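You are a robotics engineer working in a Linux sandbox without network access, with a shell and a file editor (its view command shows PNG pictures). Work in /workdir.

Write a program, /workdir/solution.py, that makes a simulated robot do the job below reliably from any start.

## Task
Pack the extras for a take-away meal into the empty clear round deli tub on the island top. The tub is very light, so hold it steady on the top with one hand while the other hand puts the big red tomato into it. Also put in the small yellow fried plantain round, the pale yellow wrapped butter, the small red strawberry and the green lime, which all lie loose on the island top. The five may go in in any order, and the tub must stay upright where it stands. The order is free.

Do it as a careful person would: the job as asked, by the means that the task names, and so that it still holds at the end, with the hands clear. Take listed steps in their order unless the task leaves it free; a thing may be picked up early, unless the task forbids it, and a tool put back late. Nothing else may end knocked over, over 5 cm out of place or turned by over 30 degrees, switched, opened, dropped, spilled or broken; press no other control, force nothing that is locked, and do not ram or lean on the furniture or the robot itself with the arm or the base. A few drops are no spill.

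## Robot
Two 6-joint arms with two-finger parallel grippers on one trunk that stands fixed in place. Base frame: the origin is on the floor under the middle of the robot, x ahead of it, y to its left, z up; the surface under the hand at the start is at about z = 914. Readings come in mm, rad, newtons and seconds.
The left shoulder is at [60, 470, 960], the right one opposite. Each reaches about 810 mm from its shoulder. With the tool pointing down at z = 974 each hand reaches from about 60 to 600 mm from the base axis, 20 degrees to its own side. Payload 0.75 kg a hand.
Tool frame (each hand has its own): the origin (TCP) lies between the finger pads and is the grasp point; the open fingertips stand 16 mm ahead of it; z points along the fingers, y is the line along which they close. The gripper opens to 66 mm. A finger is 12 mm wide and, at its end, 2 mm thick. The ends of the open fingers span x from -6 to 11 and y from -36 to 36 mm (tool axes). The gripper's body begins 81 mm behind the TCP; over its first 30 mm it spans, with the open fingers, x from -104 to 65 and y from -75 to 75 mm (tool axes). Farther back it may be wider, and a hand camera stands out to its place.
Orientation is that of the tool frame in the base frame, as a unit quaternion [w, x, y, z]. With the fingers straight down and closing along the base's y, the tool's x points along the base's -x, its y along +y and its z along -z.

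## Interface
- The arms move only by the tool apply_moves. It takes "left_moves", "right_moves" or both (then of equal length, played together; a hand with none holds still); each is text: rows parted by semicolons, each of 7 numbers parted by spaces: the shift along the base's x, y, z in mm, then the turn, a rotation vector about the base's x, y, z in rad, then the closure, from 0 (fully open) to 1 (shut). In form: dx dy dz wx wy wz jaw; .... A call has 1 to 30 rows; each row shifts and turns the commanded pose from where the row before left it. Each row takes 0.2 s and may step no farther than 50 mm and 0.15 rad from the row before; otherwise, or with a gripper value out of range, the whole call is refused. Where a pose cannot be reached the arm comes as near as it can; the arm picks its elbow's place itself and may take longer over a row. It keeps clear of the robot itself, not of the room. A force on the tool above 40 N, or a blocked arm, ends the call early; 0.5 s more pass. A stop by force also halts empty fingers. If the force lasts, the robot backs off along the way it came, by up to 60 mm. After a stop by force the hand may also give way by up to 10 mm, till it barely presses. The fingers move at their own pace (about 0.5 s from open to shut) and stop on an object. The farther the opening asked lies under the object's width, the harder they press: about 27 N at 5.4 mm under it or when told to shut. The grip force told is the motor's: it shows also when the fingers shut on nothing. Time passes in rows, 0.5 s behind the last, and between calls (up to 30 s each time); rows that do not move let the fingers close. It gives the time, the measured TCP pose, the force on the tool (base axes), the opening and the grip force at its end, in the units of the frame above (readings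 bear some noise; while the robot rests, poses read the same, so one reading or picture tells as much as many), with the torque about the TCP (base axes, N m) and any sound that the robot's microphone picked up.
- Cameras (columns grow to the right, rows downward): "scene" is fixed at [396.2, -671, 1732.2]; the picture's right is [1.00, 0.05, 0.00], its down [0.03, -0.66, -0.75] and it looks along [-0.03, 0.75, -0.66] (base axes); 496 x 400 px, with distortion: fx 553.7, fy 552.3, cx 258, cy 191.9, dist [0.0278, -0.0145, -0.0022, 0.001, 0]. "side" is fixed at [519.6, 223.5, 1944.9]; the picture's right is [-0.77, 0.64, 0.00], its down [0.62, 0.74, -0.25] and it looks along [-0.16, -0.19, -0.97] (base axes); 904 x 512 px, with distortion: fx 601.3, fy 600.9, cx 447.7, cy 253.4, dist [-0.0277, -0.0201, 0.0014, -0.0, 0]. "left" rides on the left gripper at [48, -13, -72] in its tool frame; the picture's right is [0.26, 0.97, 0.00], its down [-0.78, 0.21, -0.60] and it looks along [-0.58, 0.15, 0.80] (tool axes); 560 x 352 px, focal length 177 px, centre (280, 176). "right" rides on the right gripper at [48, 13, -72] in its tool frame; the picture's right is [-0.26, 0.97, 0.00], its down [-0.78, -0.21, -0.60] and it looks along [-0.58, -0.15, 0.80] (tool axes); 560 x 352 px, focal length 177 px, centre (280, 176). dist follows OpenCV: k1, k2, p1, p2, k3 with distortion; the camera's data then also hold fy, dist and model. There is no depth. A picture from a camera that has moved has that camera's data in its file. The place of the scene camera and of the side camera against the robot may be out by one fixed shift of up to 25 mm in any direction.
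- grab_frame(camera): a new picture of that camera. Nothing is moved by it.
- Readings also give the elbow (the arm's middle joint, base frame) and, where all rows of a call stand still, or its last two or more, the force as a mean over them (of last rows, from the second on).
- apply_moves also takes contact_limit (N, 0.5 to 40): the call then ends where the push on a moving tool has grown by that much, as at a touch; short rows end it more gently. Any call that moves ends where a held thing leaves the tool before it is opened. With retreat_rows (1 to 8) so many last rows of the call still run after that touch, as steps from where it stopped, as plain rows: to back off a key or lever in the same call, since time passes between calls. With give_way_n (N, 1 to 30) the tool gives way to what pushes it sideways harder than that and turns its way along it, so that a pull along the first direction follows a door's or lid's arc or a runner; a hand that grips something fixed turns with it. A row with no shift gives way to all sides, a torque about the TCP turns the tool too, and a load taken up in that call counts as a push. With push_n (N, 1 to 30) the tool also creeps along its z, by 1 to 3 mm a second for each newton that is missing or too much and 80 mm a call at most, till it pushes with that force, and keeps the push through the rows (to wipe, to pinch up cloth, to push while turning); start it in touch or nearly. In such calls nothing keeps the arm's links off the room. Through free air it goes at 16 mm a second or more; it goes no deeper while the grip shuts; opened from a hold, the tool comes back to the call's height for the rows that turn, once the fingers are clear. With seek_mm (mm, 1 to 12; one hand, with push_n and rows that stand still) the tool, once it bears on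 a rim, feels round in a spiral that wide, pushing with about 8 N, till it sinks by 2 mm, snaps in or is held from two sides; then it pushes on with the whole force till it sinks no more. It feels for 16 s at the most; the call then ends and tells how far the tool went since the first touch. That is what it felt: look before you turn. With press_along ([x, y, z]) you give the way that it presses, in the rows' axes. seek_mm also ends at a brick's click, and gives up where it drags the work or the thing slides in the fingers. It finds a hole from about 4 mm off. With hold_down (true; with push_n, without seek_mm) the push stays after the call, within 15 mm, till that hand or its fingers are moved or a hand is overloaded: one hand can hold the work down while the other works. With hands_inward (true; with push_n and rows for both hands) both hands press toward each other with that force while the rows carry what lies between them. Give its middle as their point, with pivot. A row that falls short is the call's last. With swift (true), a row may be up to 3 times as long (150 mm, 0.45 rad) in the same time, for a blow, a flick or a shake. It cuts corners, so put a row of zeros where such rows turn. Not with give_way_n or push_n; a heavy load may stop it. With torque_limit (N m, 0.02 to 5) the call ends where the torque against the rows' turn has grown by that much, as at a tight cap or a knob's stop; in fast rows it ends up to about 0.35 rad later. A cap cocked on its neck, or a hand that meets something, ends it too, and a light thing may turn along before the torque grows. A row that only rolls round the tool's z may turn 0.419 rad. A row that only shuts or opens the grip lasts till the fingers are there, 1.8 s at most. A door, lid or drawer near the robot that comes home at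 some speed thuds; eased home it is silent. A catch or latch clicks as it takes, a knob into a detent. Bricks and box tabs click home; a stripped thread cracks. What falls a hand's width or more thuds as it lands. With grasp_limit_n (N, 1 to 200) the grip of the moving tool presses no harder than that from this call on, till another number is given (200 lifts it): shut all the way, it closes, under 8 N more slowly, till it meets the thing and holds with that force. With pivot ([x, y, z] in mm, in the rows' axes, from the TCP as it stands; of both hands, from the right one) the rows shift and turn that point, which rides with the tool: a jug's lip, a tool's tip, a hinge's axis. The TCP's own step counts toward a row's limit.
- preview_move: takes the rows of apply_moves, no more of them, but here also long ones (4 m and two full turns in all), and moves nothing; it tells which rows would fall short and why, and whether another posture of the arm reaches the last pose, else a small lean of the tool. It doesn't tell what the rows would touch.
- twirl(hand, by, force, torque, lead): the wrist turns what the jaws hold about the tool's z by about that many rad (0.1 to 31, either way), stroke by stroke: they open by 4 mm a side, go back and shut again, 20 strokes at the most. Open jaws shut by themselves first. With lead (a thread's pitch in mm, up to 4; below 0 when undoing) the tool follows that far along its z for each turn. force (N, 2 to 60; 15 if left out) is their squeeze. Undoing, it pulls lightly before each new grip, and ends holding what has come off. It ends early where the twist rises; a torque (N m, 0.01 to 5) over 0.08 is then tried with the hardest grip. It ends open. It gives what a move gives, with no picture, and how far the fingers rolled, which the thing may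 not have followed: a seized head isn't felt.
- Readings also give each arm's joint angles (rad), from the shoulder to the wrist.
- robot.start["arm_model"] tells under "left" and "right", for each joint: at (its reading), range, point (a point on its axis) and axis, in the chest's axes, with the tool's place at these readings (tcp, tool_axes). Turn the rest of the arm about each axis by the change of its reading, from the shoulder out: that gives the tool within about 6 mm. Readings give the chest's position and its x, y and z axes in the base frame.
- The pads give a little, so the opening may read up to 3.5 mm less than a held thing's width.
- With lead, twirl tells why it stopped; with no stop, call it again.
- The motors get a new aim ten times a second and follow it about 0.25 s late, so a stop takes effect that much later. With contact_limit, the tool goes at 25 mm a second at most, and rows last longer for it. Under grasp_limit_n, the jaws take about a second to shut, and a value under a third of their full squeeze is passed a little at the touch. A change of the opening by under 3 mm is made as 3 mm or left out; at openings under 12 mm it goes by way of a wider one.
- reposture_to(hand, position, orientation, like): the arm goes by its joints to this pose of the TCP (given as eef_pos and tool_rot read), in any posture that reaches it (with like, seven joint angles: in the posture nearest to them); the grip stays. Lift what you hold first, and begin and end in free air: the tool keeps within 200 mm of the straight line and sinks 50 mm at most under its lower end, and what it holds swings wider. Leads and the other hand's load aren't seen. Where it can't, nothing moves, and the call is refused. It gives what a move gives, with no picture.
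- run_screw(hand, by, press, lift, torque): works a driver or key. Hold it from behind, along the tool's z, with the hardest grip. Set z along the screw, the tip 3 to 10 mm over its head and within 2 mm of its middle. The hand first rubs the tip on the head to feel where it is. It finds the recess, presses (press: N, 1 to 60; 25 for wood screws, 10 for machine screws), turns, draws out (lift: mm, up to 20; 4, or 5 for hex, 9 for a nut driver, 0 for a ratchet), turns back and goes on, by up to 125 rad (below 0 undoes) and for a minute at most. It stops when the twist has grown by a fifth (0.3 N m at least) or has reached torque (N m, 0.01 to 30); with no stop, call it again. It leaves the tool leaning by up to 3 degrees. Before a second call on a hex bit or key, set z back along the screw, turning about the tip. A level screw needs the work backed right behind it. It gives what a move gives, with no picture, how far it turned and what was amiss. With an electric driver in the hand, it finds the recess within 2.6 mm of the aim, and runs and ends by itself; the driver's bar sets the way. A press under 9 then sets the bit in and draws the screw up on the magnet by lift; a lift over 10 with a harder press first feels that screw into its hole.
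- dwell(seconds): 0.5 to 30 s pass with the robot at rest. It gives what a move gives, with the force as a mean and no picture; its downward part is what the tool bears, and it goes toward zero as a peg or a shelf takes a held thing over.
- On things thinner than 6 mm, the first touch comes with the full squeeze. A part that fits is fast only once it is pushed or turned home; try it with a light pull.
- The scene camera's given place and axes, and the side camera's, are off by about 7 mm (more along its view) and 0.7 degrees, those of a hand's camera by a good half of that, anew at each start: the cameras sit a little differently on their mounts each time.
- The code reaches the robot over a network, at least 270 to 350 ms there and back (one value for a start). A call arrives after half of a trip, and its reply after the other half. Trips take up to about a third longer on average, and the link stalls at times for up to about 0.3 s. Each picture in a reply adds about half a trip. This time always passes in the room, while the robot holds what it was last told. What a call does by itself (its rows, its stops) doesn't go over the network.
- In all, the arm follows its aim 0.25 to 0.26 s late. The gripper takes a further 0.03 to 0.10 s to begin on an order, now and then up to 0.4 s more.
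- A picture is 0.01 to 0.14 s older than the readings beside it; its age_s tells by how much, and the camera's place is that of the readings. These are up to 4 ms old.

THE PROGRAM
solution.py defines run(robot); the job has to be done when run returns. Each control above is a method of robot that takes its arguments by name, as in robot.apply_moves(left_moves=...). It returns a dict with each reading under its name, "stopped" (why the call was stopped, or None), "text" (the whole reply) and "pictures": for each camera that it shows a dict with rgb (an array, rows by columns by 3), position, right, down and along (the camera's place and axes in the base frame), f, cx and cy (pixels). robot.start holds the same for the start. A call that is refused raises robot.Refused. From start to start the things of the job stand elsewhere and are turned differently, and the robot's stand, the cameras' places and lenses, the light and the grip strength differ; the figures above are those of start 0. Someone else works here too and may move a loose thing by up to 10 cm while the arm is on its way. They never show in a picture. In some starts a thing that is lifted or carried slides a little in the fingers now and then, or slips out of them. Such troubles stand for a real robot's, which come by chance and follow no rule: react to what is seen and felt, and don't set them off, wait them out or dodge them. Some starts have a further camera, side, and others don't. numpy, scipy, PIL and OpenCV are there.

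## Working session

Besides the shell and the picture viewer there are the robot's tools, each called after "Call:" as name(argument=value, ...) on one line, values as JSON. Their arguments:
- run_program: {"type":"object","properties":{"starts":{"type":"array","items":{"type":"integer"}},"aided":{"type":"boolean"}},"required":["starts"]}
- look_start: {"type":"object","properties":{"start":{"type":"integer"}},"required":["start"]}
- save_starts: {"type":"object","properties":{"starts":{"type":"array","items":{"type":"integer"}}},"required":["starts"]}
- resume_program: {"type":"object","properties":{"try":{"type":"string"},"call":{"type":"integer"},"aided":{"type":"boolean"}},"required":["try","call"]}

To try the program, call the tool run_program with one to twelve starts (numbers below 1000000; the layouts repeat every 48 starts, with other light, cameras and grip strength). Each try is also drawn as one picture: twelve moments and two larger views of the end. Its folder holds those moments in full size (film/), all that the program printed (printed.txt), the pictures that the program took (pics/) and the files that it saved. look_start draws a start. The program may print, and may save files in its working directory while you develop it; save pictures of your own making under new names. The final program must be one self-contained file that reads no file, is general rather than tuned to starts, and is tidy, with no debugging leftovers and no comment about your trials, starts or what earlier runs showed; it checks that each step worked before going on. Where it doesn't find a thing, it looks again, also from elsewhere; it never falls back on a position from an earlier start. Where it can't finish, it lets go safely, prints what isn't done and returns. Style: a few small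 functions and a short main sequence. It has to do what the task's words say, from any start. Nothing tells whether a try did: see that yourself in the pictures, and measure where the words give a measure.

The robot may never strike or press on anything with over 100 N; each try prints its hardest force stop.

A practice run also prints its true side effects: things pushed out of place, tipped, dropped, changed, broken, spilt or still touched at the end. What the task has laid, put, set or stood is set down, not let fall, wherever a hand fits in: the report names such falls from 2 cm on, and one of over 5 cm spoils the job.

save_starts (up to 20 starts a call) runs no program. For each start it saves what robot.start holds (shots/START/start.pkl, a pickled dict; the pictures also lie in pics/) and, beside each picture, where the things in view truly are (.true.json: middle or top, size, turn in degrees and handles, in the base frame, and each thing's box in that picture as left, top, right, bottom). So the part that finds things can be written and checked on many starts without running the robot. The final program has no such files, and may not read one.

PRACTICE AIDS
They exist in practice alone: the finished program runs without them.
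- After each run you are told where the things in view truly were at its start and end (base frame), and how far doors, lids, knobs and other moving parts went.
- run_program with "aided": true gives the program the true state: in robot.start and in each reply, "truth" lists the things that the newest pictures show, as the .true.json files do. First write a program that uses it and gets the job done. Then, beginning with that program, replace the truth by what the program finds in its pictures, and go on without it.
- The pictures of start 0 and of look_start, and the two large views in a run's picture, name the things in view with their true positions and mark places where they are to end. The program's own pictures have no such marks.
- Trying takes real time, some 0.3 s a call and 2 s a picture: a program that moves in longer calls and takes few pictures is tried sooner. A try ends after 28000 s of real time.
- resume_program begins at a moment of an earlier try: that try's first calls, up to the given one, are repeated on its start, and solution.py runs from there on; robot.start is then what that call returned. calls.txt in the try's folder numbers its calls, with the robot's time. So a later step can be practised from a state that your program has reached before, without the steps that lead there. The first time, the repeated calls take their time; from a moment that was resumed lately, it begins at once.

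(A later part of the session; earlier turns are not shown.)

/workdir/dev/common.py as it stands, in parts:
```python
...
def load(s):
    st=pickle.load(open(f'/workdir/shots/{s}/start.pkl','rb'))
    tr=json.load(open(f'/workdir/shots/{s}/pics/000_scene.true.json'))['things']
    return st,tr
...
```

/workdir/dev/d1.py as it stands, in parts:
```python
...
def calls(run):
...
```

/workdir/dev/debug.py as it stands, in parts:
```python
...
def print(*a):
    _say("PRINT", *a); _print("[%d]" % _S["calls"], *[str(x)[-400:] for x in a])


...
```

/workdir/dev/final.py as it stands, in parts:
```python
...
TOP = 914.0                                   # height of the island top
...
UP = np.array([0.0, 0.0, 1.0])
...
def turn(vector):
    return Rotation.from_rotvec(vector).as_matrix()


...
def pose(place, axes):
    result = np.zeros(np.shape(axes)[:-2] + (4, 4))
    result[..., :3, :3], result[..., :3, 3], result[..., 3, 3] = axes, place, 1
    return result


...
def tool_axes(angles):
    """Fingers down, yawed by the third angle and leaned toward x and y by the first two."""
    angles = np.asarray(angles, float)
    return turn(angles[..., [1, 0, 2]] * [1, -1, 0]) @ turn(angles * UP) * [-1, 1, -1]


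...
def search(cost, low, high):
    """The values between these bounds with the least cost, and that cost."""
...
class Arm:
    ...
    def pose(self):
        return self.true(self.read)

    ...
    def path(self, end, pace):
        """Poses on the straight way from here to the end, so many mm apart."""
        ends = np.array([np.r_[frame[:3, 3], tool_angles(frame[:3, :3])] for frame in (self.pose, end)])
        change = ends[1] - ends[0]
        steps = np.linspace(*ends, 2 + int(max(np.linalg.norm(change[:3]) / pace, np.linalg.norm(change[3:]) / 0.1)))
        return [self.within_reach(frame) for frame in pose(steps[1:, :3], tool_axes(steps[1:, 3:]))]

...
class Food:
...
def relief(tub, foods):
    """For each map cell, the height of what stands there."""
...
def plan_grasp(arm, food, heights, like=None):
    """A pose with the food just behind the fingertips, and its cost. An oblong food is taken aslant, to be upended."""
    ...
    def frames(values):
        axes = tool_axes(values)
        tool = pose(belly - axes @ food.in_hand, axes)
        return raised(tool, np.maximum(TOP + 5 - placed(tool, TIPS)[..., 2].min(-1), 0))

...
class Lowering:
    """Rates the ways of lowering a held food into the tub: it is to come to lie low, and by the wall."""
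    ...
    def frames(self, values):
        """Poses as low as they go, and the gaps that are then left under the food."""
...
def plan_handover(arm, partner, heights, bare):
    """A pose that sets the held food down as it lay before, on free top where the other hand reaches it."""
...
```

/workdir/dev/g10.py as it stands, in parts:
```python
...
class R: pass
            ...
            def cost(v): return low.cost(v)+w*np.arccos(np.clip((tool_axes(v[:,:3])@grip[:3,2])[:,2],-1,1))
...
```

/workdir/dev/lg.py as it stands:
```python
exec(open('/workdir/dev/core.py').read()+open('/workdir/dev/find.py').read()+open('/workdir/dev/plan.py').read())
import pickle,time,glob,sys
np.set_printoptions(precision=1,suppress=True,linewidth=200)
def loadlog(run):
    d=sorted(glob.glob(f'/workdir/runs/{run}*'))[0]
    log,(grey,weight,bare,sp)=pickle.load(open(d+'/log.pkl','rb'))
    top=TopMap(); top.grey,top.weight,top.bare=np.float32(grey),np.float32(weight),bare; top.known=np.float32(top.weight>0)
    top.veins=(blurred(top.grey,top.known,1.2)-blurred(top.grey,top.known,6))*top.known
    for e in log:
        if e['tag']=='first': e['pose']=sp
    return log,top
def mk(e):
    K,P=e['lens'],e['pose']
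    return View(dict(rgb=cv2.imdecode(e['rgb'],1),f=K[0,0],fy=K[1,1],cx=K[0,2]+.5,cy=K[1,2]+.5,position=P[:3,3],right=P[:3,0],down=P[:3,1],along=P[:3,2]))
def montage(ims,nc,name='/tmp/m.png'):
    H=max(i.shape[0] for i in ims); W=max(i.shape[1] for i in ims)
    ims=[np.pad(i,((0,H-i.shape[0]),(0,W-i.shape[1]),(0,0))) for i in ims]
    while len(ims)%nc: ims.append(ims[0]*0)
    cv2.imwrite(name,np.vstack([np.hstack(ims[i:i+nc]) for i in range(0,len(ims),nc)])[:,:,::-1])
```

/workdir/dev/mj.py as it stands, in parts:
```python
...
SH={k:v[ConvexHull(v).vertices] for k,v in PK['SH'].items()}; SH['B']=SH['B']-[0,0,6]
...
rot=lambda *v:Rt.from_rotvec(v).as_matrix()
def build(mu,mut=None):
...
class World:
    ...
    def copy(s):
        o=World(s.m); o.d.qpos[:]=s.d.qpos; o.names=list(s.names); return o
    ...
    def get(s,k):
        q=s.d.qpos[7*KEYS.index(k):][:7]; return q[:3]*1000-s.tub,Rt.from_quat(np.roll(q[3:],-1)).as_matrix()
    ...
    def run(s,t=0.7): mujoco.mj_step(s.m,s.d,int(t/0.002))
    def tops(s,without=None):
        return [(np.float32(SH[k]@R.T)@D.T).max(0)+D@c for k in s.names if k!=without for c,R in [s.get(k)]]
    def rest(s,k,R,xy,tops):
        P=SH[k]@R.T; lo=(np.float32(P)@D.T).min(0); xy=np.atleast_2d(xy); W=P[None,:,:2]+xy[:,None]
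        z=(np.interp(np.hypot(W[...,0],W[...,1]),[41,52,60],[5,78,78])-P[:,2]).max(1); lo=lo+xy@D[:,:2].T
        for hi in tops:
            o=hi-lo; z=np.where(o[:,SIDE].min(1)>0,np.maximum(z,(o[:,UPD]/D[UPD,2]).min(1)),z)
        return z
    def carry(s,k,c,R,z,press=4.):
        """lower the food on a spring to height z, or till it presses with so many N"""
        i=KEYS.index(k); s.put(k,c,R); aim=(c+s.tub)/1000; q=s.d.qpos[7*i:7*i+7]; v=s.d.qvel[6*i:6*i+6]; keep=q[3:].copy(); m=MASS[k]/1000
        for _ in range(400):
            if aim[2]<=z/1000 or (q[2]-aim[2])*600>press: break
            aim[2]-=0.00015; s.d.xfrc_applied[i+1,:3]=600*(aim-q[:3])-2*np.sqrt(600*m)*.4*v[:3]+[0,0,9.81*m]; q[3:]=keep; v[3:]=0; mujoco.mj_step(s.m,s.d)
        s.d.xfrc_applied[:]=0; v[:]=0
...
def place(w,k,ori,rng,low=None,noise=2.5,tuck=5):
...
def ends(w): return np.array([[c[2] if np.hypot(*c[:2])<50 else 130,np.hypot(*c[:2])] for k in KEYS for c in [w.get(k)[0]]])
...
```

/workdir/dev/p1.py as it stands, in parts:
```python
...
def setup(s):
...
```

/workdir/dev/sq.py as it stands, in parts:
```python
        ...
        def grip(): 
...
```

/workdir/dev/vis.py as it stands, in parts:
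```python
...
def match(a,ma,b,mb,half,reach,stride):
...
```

```bash
cd /workdir/dev; cat > mj7.py <<'E'
# the real planner in my offline model
import sys,os,pickle,copy
MJ={}; exec(open('mj.py').read().split("if __name__")[0],MJ); World=MJ['World']
exec(open('p1.py').read().split("if __name__")[0]); exec(open('job.py').read())
cv2.setNumThreads(1); np.set_printoptions(precision=0,suppress=True,linewidth=220)
KEY=dict(tomato='T',strawberry='S',butter='B',plantain='P',lime='L')
OFF=lambda f:pose([0,0,3*f.oblong],turn(UP*np.pi/2*f.oblong))
def body(f,frame,tub): F=frame@OFF(f); return F[:3,3]-[*tub,TOP],F[:3,:3]
def cached(name,make):
    p='/tmp/mjc/'+name+'.pkl'; os.makedirs('/tmp/mjc',exist_ok=True)
    if not os.path.exists(p): r=make(); pickle.dump(r,open(p+str(os.getpid()),'wb')); os.rename(p+str(os.getpid()),p)
    return pickle.load(open(p,'rb'))
def grips(s):
    '''for each food and arm: the grip it would have, and whether it reaches it itself'''
    arms,foods,tub=setup(s); out={}
    for i,f in enumerate(foods):
        H=relief(tub,foods[i+1:]); plans=[plan_grasp(a,f,H) for a in arms]; first=f.frame
        for j,a in enumerate(arms):
            reach=plans[j][1]<min(p[1] for p in plans)+8; g=plans[j][0]; f.frame=first
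            if np.linalg.norm(tub-a.shoulder[:2])>790: continue
            if not reach:
                o=arms[1-j]; o.load,o.grip=f,np.linalg.inv(plans[1-j][0])@first
                f.frame=plan_handover(o,a,H,np.pad(np.ones((450,700),np.uint8),((100,150),(300,300))))@o.grip; o.load=None; g=plan_grasp(a,f,H)[0]
            out[KEY[f.name],j]=np.linalg.inv(g)@f.frame,reach
    return out
def layout(s):
    def make():
        arms,foods,tub=setup(s)
        for a in arms: a.robot=None
        return arms,foods,tub,grips(s)
    return cached('lay%d'%s,make)
HUG={}; LEVEL={}; TUCKS=1
def extra(low,v,byk,k):
    c=0
    if k in HUG:
        b=byk['B'].frame[:2,3]-low.tub; c=HUG[k]*np.arccos(np.clip(v[:,3:5]@b/np.hypot(*b)/(np.hypot(*v.T[3:5])+1e-9),-1,1))
    if k in LEVEL: c=c+LEVEL[k]*np.arccos(np.clip((tool_axes(v[:,:3])@low.grip[:3,2])[:,2],-1,1))
    return c
def one(w,k,lay,rng):
    arms,foods,tub,G=lay; byk={KEY[f.name]:f for f in foods}; f=byk[k]
    for kk in w.names:
        c,R=w.get(kk); sd=dict(B=2.5,T=3,S=4).get(kk,1.5)
        byk[kk].frame=pose(c+rng.normal(size=3)*sd+[*tub,TOP],turn(rng.normal(size=3)*.17)@R)@np.linalg.inv(OFF(byk[kk]))
    H=relief(tub,[byk[kk] for kk in w.names]); plans=[]
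    for j,a in enumerate(arms):
        if (k,j) in G:
            low=Lowering(a,f,G[k,j][0],tub,H); v,c=search(lambda v:low.cost(v)+extra(low,v,byk,k),low.LOW,low.HIGH); plans.append((c+8*(not G[k,j][1]),j,low.frames(v[None])[0][0]@low.grip))
    c0,r0=body(f,min(plans)[2],tub); c0=c0+np.r_[rng.normal(size=2)*2.5,rng.normal()*1.5]; r0=turn(rng.normal(size=3)*(.17 if k=='B' else .1))@r0
    if k=='B' and rng.integers(2): r0=r0@turn(UP*np.pi)
    w.carry(k,np.r_[c0[:2],max(w.rest(k,r0,c0[:2],w.tops())[0]+1,c0[2]+3)],r0,c0[2]); w.run()
    for i in range(TUCKS):
        c=w.get(k)[0]
        if k in 'LP' and c[2]>76+6*i and np.hypot(*c[:2])<47: w.poke(k,rng,6)
    return c0[2]
def base(n,mu,tag='b'):
    def make():
        w=World(M[mu]); rng=np.random.default_rng(n); lay=layout(n%48)
        for k in 'STB': one(w,k,lay,rng)
        return w.d.qpos.copy()
    w=World(M[mu]); w.d.qpos[:]=cached('%s%d_%s'%(tag,n,mu),make); w.names=list('STB'); return w
M={mu:MJ['build'](mu) for mu in(.6,.8,1.)}
def test(spec,ns):
    global ORDER,HUG,LEVEL,TUCKS,TAG
    ORDER,HUG,LEVEL,TUCKS,TAG='LP',{},{},1,'b'; exec(spec,globals()); o=[]
    for n in ns:
        w=base(n,(.6,.8,1.)[n//48%3],TAG); rng=np.random.default_rng(n+1000); lay=layout(n%48); t=w.tub; e0=MJ['ends'](w)
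        if e0[:3,0].max()>120: continue
        for k in ORDER: one(w,k,lay,rng)
        e=MJ['ends'](w); o.append([e[3:,0].max(),np.linalg.norm(w.tub-t),e[3,0],e[4,0],*e0[2]])
    z,t,l,p,zb,rb=np.array(o).T
    print('%-46s'%spec,len(z),np.percentile(z,[25,50,75,90]),'>78 %2.0f >84 %2.0f >90 %2.0f out %2.0f'%tuple(100*(z>t).mean() for t in(78,84,90,120)),'tub %.1f L %.0f P %.0f B z%.0f r%.1f'%(t.mean(),np.median(l),np.median(p),zb.mean(),rb.mean()),flush=True)
if __name__=='__main__':
    for spec in sys.argv[2:]: test(spec,eval(sys.argv[1]))
E
time python3 mj7.py "range(2)" "pass"
nohup sh -c 'python3 mj7.py "range(0,144,2)" pass > /tmp/a.txt 2>&1 & python3 mj7.py "range(1,144,2)" pass > /tmp/b.txt 2>&1; wait' > /dev/null 2>&1 &
```

```text
pass                                           2 [76. 79. 83. 85.] >78 50 >84 50 >90  0 out  0 tub 9.2 L 78 P 69 B z77 r26.5
real	0m7.587s
user	0m7.397s
sys	0m0.132s
```

```bash
sleep 560; ls /tmp/mjc | wc -l; cat /tmp/a.txt /tmp/b.txt
```

```text
192
pass                                           72 [74. 80. 86. 92.] >78 54 >84 33 >90 15 out  1 tub 7.8 L 77 P 72 B z78 r25.8
pass                                           72 [75. 82. 89. 92.] >78 57 >84 47 >90 22 out  0 tub 7.2 L 77 P 72 B z78 r25.8
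```

```bash
cd /workdir/dev; (python3 mj7.py "range(144)" "HUG={'L':10}" "HUG={'L':20}" "LEVEL={'P':20}" "TUCKS=2" > /tmp/a.txt 2>&1 & python3 mj7.py "range(144)" "ORDER='PL'" "ORDER='PL';HUG={'P':10}" "ORDER='PL';HUG={'P':20}" "ORDER='PL';HUG={'P':12};LEVEL={'P':20}" > /tmp/b.txt 2>&1; wait); cat /tmp/a.txt /tmp/b.txt
```

```text
HUG={'L':10}                                   144 [74. 80. 89. 92.] >78 54 >84 38 >90 18 out  0 tub 8.2 L 77 P 72 B z78 r25.8
HUG={'L':20}                                   144 [74. 79. 89. 92.] >78 53 >84 43 >90 19 out  1 tub 8.1 L 77 P 72 B z78 r25.8
LEVEL={'P':20}                                 144 [74. 81. 89. 92.] >78 57 >84 42 >90 19 out  1 tub 7.6 L 77 P 72 B z78 r25.8
TUCKS=2                                        144 [74. 78. 88. 91.] >78 50 >84 32 >90 15 out  0 tub 7.9 L 76 P 72 B z78 r25.8
ORDER='PL'                                     144 [78. 81. 88. 93.] >78 74 >84 36 >90 19 out  0 tub 6.7 L 81 P 65 B z78 r25.8
ORDER='PL';HUG={'P':10}                        144 [78. 81. 88. 93.] >78 73 >84 38 >90 19 out  1 tub 7.6 L 81 P 66 B z78 r25.8
ORDER='PL';HUG={'P':20}                        144 [78. 81. 89. 93.] >78 78 >84 40 >90 21 out  0 tub 8.1 L 81 P 66 B z78 r25.8
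ORDER='PL';HUG={'P':12};LEVEL={'P':20}         144 [78. 82. 89. 93.] >78 74 >84 43 >90 22 out  0 tub 7.2 L 81 P 67 B z78 r25.8
```

```bash
cd /workdir/dev; cat > mj8.py <<'E'
exec(open('mj.py').read().split("if __name__")[0])
import pickle
seed=int(sys.argv[1])
if seed: SH['B']=SH['B']*[.97,.98,.97]
m=build(0.8); rng=np.random.default_rng(seed); X=[]; t0=time.time(); W=[]
for _ in range(40):
    w=World(m); place(w,'S','f',rng); place(w,'T','f',rng); W.append(w)
while time.time()-t0<520:
    w=W[rng.integers(40)].copy(); T=w.get('T')[0]
    beta,out,side,face,r,z,flip=rng.uniform([-80,-25,-45,-35,19,80,0],[80,35,45,35,31,97,2]); flip=int(flip)
    a=np.arctan2(-T[1],-T[0])+np.radians(beta)
    # local: x radial, y tangential; the butter's own top toward +y (flip 0) or -y
    R=np.array([[0,1,0],[0,0,1],[1,0,0.]]); R=(rot(0,0,np.pi) if flip else np.eye(3))@R
    if rng.integers(2): R=R@rot(0,0,np.pi)
    s=1-2*flip; R=rot(0,0,a)@rot(0,np.radians(out),0)@rot(-s*np.radians(side),0,0)@rot(0,0,s*np.radians(face))@R
    xy=r*np.array([np.cos(a),np.sin(a)]); w.carry('B',np.r_[xy,max(w.rest('B',R,xy,w.tops())[0]+1,z+3)],R,z); w.run()
    e0=ends(w)
    if e0[2,0]<120: place(w,'L','f',rng); place(w,'P','f',rng,95)
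    X.append([ends(w)[2:,0].max(),e0[2,0],e0[2,1],s*beta,abs(beta),out,side,abs(side),face,abs(face),r,z])
pickle.dump(np.array(X),open('/tmp/x%d.pkl'%seed,'wb'))
E
(python3 mj8.py 0 & python3 mj8.py 1; wait); python3 - <<'E'
import numpy as np,pickle
np.set_printoptions(precision=0,suppress=True,linewidth=200)
XX=[pickle.load(open('/tmp/x%d.pkl'%i,'rb')) for i in(0,1)]
for X in XX: print(len(X),'>84',(X[:,0]>84).mean(),'>78',(X[:,0]>78).mean(),'B',np.median(X[:,1:3],0))
for j,n in enumerate('zB rB beta |beta| out side |side| face |face| r z'.split(),1):
    print('%-6s'%n,np.array([np.median(XX[0][i,j]) for i in np.array_split(np.argsort(XX[0][:,j]),7)]),*[np.array([100*(X[i,0]>84).mean() for i in np.array_split(np.argsort(X[:,j]),7)]) for X in XX])
E
```

```text
2480 >84 0.6048387096774194 >78 0.8362903225806452 B [77. 26.]
2621 >84 0.4887447539107211 >78 0.742083174360931 B [76. 26.]
zB     [68. 72. 75. 77. 80. 83. 86.] [83. 59. 51. 54. 48. 42. 87.] [78. 51. 42. 36. 31. 37. 68.]
rB     [20. 23. 24. 26. 27. 28. 29.] [89. 75. 69. 51. 35. 34. 70.] [83. 66. 55. 39. 28. 21. 50.]
beta   [-68. -44. -20.   1.  24.  48.  69.] [63. 58. 62. 65. 60. 56. 61.] [50. 49. 49. 51. 46. 49. 48.]
|beta| [ 5. 17. 28. 39. 51. 62. 74.] [65. 62. 58. 58. 58. 59. 64.] [50. 50. 49. 45. 51. 47. 51.]
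out    [-21. -13.  -4.   5.  14.  22.  31.] [85. 78. 54. 51. 48. 51. 57.] [82. 63. 48. 30. 33. 37. 49.]
side   [-38. -25. -12.   2.  16.  28.  39.] [84. 68. 54. 51. 53. 55. 59.] [73. 56. 44. 39. 44. 40. 47.]
|side| [ 3. 10. 17. 23. 29. 35. 42.] [52. 52. 53. 62. 64. 70. 70.] [39. 47. 40. 49. 49. 57. 61.]
face   [-30. -20.  -9.   0.  10.  20.  30.] [65. 63. 64. 57. 56. 62. 57.] [52. 55. 47. 48. 47. 45. 49.]
|face| [ 2.  7. 12. 17. 22. 28. 33.] [57. 61. 58. 63. 61. 62. 61.] [48. 45. 49. 50. 51. 47. 53.]
r      [20. 22. 23. 25. 27. 28. 30.] [55. 58. 60. 58. 65. 66. 62.] [47. 48. 49. 51. 48. 50. 50.]
z      [81. 84. 86. 88. 91. 93. 96.] [59. 61. 59. 62. 57. 64. 61.] [41. 48. 47. 49. 48. 51. 58.]
```

```bash
cd /workdir/dev; cat > e20.py <<'E'
exec(open('lg.py').read())
import re
R=[]
for d in sorted(sum([glob.glob('/workdir/runs/'+a+'*') for a in sys.argv[1:]],[])):
    try: log,_=pickle.load(open(d+'/log.pkl','rb')); start,C=pickle.load(open(d+'/calls.pkl','rb'))
    except Exception: continue
    if not C[-1][3]: continue
    L=open(d+'/log.txt').read().split('\n'); num=lambda l:int(re.match(r'\[ *(\d+)',l).group(1))
    es=[e for e in log if e['hands'] and any(h[2]=='butter' for h in e['hands'])]
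    if not es or not es[-1]['foods']['tomato'][1]: continue
    e=es[-1]; h=[h for h in e['hands'] if h[2]][0]
    low=[l for l in L if 'lowered' in l and num(l)>e['call']][0]; v=[np.array(x.split(),float) for x in re.findall(r'\[([-\d. ]+)\]',low)]
    ax=turn(np.radians(v[3]))@tool_axes(np.radians(v[1]))@h[3][:3,:3]; u=np.r_[v[4][:2]/np.hypot(*v[4][:2]),0]; t=np.cross(UP,u); t*=np.sign(t@ax[:,2]); lg=ax[:,1]*np.sign(ax[2,1])
    n=[num(l) for l in L if 'check_packed' in l and num(l)>e['call']][0]+4
    def P(n,f):
        T=C[min(n,len(C)-1)][3]; return np.array(T[f]['centre'])-[*T['deli tub']['centre'][:2],914]
    b=P(n,'butter'); mx=max(P(9999,k)[2] for k in('butter','lime','plantain'))
    R.append([np.degrees(np.arcsin(lg@u)),np.degrees(np.arcsin(lg@t)),e['truth']['butter']['tilt'],np.degrees(np.arccos(abs(ax[:,0]@u))),np.hypot(*v[4][:2]),v[4][2],np.hypot(*v[1][:2]),np.hypot(*b[:2]),b[2],C[n][3]['butter']['tilt'],mx,int(d.split('start')[1])%48])
R=np.array(R); np.set_printoptions(precision=0); print('out side truetilt face r z lean > r z tilt | max layout'); print(R[np.argsort(R[:,0])]); np.set_printoptions(precision=2); print(np.corrcoef(R.T)[[7,10]])
E
python3 e20.py 03[3-8] 040
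```

```text
out side truetilt face r z lean > r z tilt | max layout
[[-11. -21.  70.  17.  25.  96.  58.  19.  80.  55.  81.   0.]
 [ -2.   3.  92.  16.  26.  81.  48.  24.  68.  84.  90.   4.]
 [ -2.   1.  89.  17.  25.  87.  48.  18.  74.  61.  76.  45.]
 [ -1.   2.  92.  17.  26.  84.  45.  23.  65.  86.  82.   2.]
 [ -1.   1.  84.  18.  25.  90.  50.  18.  72.  71.  90.  45.]
 [ -1.  -1.  91.  17.  26.  90.  46.  24.  64.  85.  74.   4.]
 [ -1.  -1.  90.  17.  27.  88.  50.  22.  81.  88.  79.  45.]
 [ -1.  -0.  91.   9.  25.  94.  43.  19.  82.  60.  79.  27.]
 [ -1.  -1.  85.  15.  27.  93.  43.  24.  58. 111.  71.  22.]
 [ -1.  -1.  90.   9.  28.  95.  43.  25.  59. 106.  71.   9.]
 [ -1.  -0.  90.  10.  29.  91.  43.  26.  72.  78.  73.  36.]
 [ -0.  -0.  89.  13.  24.  93.  48.  18.  74.  60.  77.  45.]
 [ -0.   3.  88.  12.  27.  94.  46.  25.  56. 136.  82.  22.]
 [ -0.   1.  90.  19.  27.  74.  49.  18.  66.  75.  78.   8.]
 [ -0.  -2.  91.  17.  27.  82.  51.  25.  68.  86.  81.   4.]
 [ -0.   1.  95.  11.  27.  89.  57.  24.  54. 133.  71.  20.]
 [  0.   0.  95.   6.  27.  92.  44.  23.  73.  92.  89.  27.]
 [  0.   2.  91.  15.  27.  93.  46.  19.  74.  80.  72.  20.]
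 [  0.   2.  90.  14.  27.  90.  58.  24.  72.  92.  90.  20.]
 [  0.  -0.  86.  17.  28.  93.  45.  24.  67.  86.  77.  26.]
 [  0.  -0.  91.  16.  28.  79.  50.  23.  66.  92.  72.   4.]
 [  0.  21. 111.  15.  26.  80.  65.  21.  66. 117.  86.  36.]
 [  0.  -1.  93.  16.  27.  88.  62.  22.  72.  96.  87.  37.]
 [  0.   4.  52.  15.  26.  94.  47.  19.  74.  89.  91.  20.]
 [  0.  -1.  87.  14.  27.  88.  70.  21.  81.  60.  81.   0.]
 [  0.  -0.  87.  18.  28.  83.  47.  22.  65. 115.  87.  22.]
 [  1.   0.  87.  14.  26.  93.  48.  19.  74.  53.  81.  45.]
 [  1.   0.  87.  12.  28.  84.  48.  27.  83.  93.  70.   8.]
 [  1.   2.  93.  17.  26.  85.  59.  25.  71.  88.  89.  20.]
 [  1.   3.  91.  14.  28.  94.  48.  23.  65.  84.  73.   8.]
 [  2.  15. 102.  14.  25.  90.  59.  24.  78. 112.  78.  20.]
 [  3.   7.  97.  13.  26.  80.  60.  25.  65.  86.  95.  20.]
 [  6.  18. 116.  15.  29.  78.  65.  21.  70. 105.  87.  36.]
 [  7.  22. 105.  14.  27.  90.  66.  23.  73.  94.  73.  31.]
 [ 10.  18. 144.  15.  28. 104.  50.  25.  61. 149.  79.   8.]]
[[ 0.29  0.16  0.3  -0.25  0.53  0.02 -0.08  1.   -0.4   0.58 -0.14 -0.38]
 [ 0.    0.11 -0.06  0.16 -0.29 -0.26  0.31 -0.14  0.1  -0.04  1.    0.16]]
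```

```bash
cd /workdir/dev; python3 - <<'E'
s=open('mj7.py').read()
s=s.replace("    if k in LEVEL:","""    if k=='B' and LEAN is not None:
        ax=tool_axes(v[:,:3])@low.grip[:3,:3]; lg=ax[:,:2,1]*np.sign(ax[:,2:,1]); u=v[:,3:5]/(np.hypot(*v.T[3:5])[:,None]+1e-9); t=u[:,::-1]*[-1,1]; t=t*np.sign((t*ax[:,:2,2]).sum(1))[:,None]
        c=LW*np.linalg.norm(lg-LEAN[0]*u-LEAN[1]*t,axis=1)-30*np.linalg.norm(lg,axis=1)
    if k in LEVEL:""",1)
s=s.replace("HUG={}; LEVEL={}; TUCKS=1","HUG={}; LEVEL={}; TUCKS=1; LEAN=None; LW=30",1)
s=s.replace("M={mu:","MJ['SH']['B']=MJ['SH']['B']*[.96,.98,.96]\nM={mu:",1)
s=s.replace("ORDER,HUG,LEVEL,TUCKS,TAG='LP',{},{},1,'b'; exec(spec,globals())","ORDER,HUG,LEVEL,TUCKS='LP',{},{},1; exec('LEAN=None;LW=30;'+spec,globals()); TAG='s%s_%s_'%(LEAN,LW)",1)
s=s.replace("(.17 if k=='B' else .1)","(.12 if k=='B' else .1)")
s=s.replace("""    def make():
        w=World(M[mu]); rng=np.random.default_rng(n); lay=layout(n%48)
        for k in 'STB': one(w,k,lay,rng)
        return w.d.qpos.copy()""","""    def first():
        w=World(M[mu]); rng=np.random.default_rng(n); lay=layout(n%48)
        for k in 'ST': one(w,k,lay,rng)
        return w.d.qpos.copy()
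    def make():
        w=World(M[mu]); w.d.qpos[:]=cached('st%d'%n,first); w.names=list('ST'); one(w,'B',layout(n%48),np.random.default_rng(n+500))
        return w.d.qpos.copy()""",1)
open('mj7.py','w').write(s)
E
nohup sh -c 'python3 mj7.py "range(288)" pass "LEAN=(.2,0);LW=45" "LEAN=(.35,0);LW=45" > /tmp/a.txt 2>&1 & python3 mj7.py "range(287,-1,-1)" "LEAN=(.2,.2);LW=45" "LEAN=(0,.25);LW=45" "LEAN=(.12,.1);LW=45" > /tmp/b.txt 2>&1; wait' > /dev/null 2>&1 &
sleep 570; cat /tmp/a.txt /tmp/b.txt
```

```text
pass                                           288 [74. 77. 86. 90.] >78 47 >84 31 >90 11 out  0 tub 6.3 L 76 P 71 B z76 r26.3
LEAN=(.2,.2);LW=45                             288 [72. 75. 83. 88.] >78 35 >84 21 >90  6 out  0 tub 5.3 L 74 P 70 B z75 r27.2
```

```bash
for i in $(seq 57); do pgrep -f mj7.py >/dev/null || break; sleep 10; done; cat /tmp/a.txt /tmp/b.txt
```

```text
pass                                           288 [74. 77. 86. 90.] >78 47 >84 31 >90 11 out  0 tub 6.3 L 76 P 71 B z76 r26.3
LEAN=(.2,0);LW=45                              288 [73. 75. 84. 89.] >78 39 >84 25 >90  6 out  0 tub 6.1 L 74 P 70 B z77 r27.2
LEAN=(.2,.2);LW=45                             288 [72. 75. 83. 88.] >78 35 >84 21 >90  6 out  0 tub 5.3 L 74 P 70 B z75 r27.2
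LEAN=(0,.25);LW=45                             288 [73. 76. 86. 89.] >78 45 >84 32 >90  7 out  0 tub 5.8 L 75 P 71 B z74 r26.5
```

```bash
pgrep -fa mj7.py | head -3; cat /tmp/a.txt /tmp/b.txt; cd /workdir; md5sum solution.py dev/final_039.py
```

```text
pass                                           288 [74. 77. 86. 90.] >78 47 >84 31 >90 11 out  0 tub 6.3 L 76 P 71 B z76 r26.3
LEAN=(.2,0);LW=45                              288 [73. 75. 84. 89.] >78 39 >84 25 >90  6 out  0 tub 6.1 L 74 P 70 B z77 r27.2
LEAN=(.35,0);LW=45                             288 [72. 75. 79. 88.] >78 29 >84 18 >90  4 out  0 tub 5.6 L 74 P 70 B z78 r27.7
LEAN=(.2,.2);LW=45                             288 [72. 75. 83. 88.] >78 35 >84 21 >90  6 out  0 tub 5.3 L 74 P 70 B z75 r27.2
LEAN=(0,.25);LW=45                             288 [73. 76. 86. 89.] >78 45 >84 32 >90  7 out  0 tub 5.8 L 75 P 71 B z74 r26.5
LEAN=(.12,.1);LW=45                            288 [73. 75. 83. 89.] >78 38 >84 24 >90  7 out  0 tub 5.8 L 74 P 70 B z76 r27.1
2cdc852157c71c39fedac4e20026e339  solution.py
2cdc852157c71c39fedac4e20026e339  dev/final_039.py
```

```bash
cd /workdir; md5sum solution.py dev/final_039.py; wc -l solution.py; ls; ls dev | head -100
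```

```text
2cdc852157c71c39fedac4e20026e339  solution.py
2cdc852157c71c39fedac4e20026e339  dev/final_039.py
1178 solution.py
dev
head.txt
pics
runs
shots
solution.py
start0
a.py
b.py
base_0_0.8_24.pkl
base_1_0.8_24.pkl
build.sh
butter_pts.npy
c.py
common.py
core.py
d1.py
d2.py
d3.py
d4.py
d5.py
d6.py
d7.py
d8.py
d9.py
debug.py
e.py
e10.py
e11.py
e12.py
e13.py
e14.py
e15.py
e16.py
e17.py
e18.py
e19.py
e2.py
e20.py
e3.py
e4.py
e5.py
e6.py
e7.py
e8.py
e9.py
end1.png
endview.py
final.py
final_023.py
final_028.py
final_039.py
find.py
g1.py
g10.py
g2.py
g3.py
g4.py
g5.py
g6.py
g7.py
g8.py
g9.py
h1.py
h2.py
h3.py
h4.py
h5.py
h6.py
hull_butter.npy
job.py
job1.sh
kin.py
lg.py
m.py
m1.py
m2.py
m3.py
mj.py
mj1.py
mj2.py
mj3.py
mj4.py
mj5.py
mj6.py
mj7.py
mj8.py
n0.txt
n1.txt
o0.txt
o1.txt
o2.txt
oa.txt
ob.txt
old1
old2
old3
old4
old5
old6
old7
old8
old9
orders.py
p0.txt
p1.py
p1.txt
```

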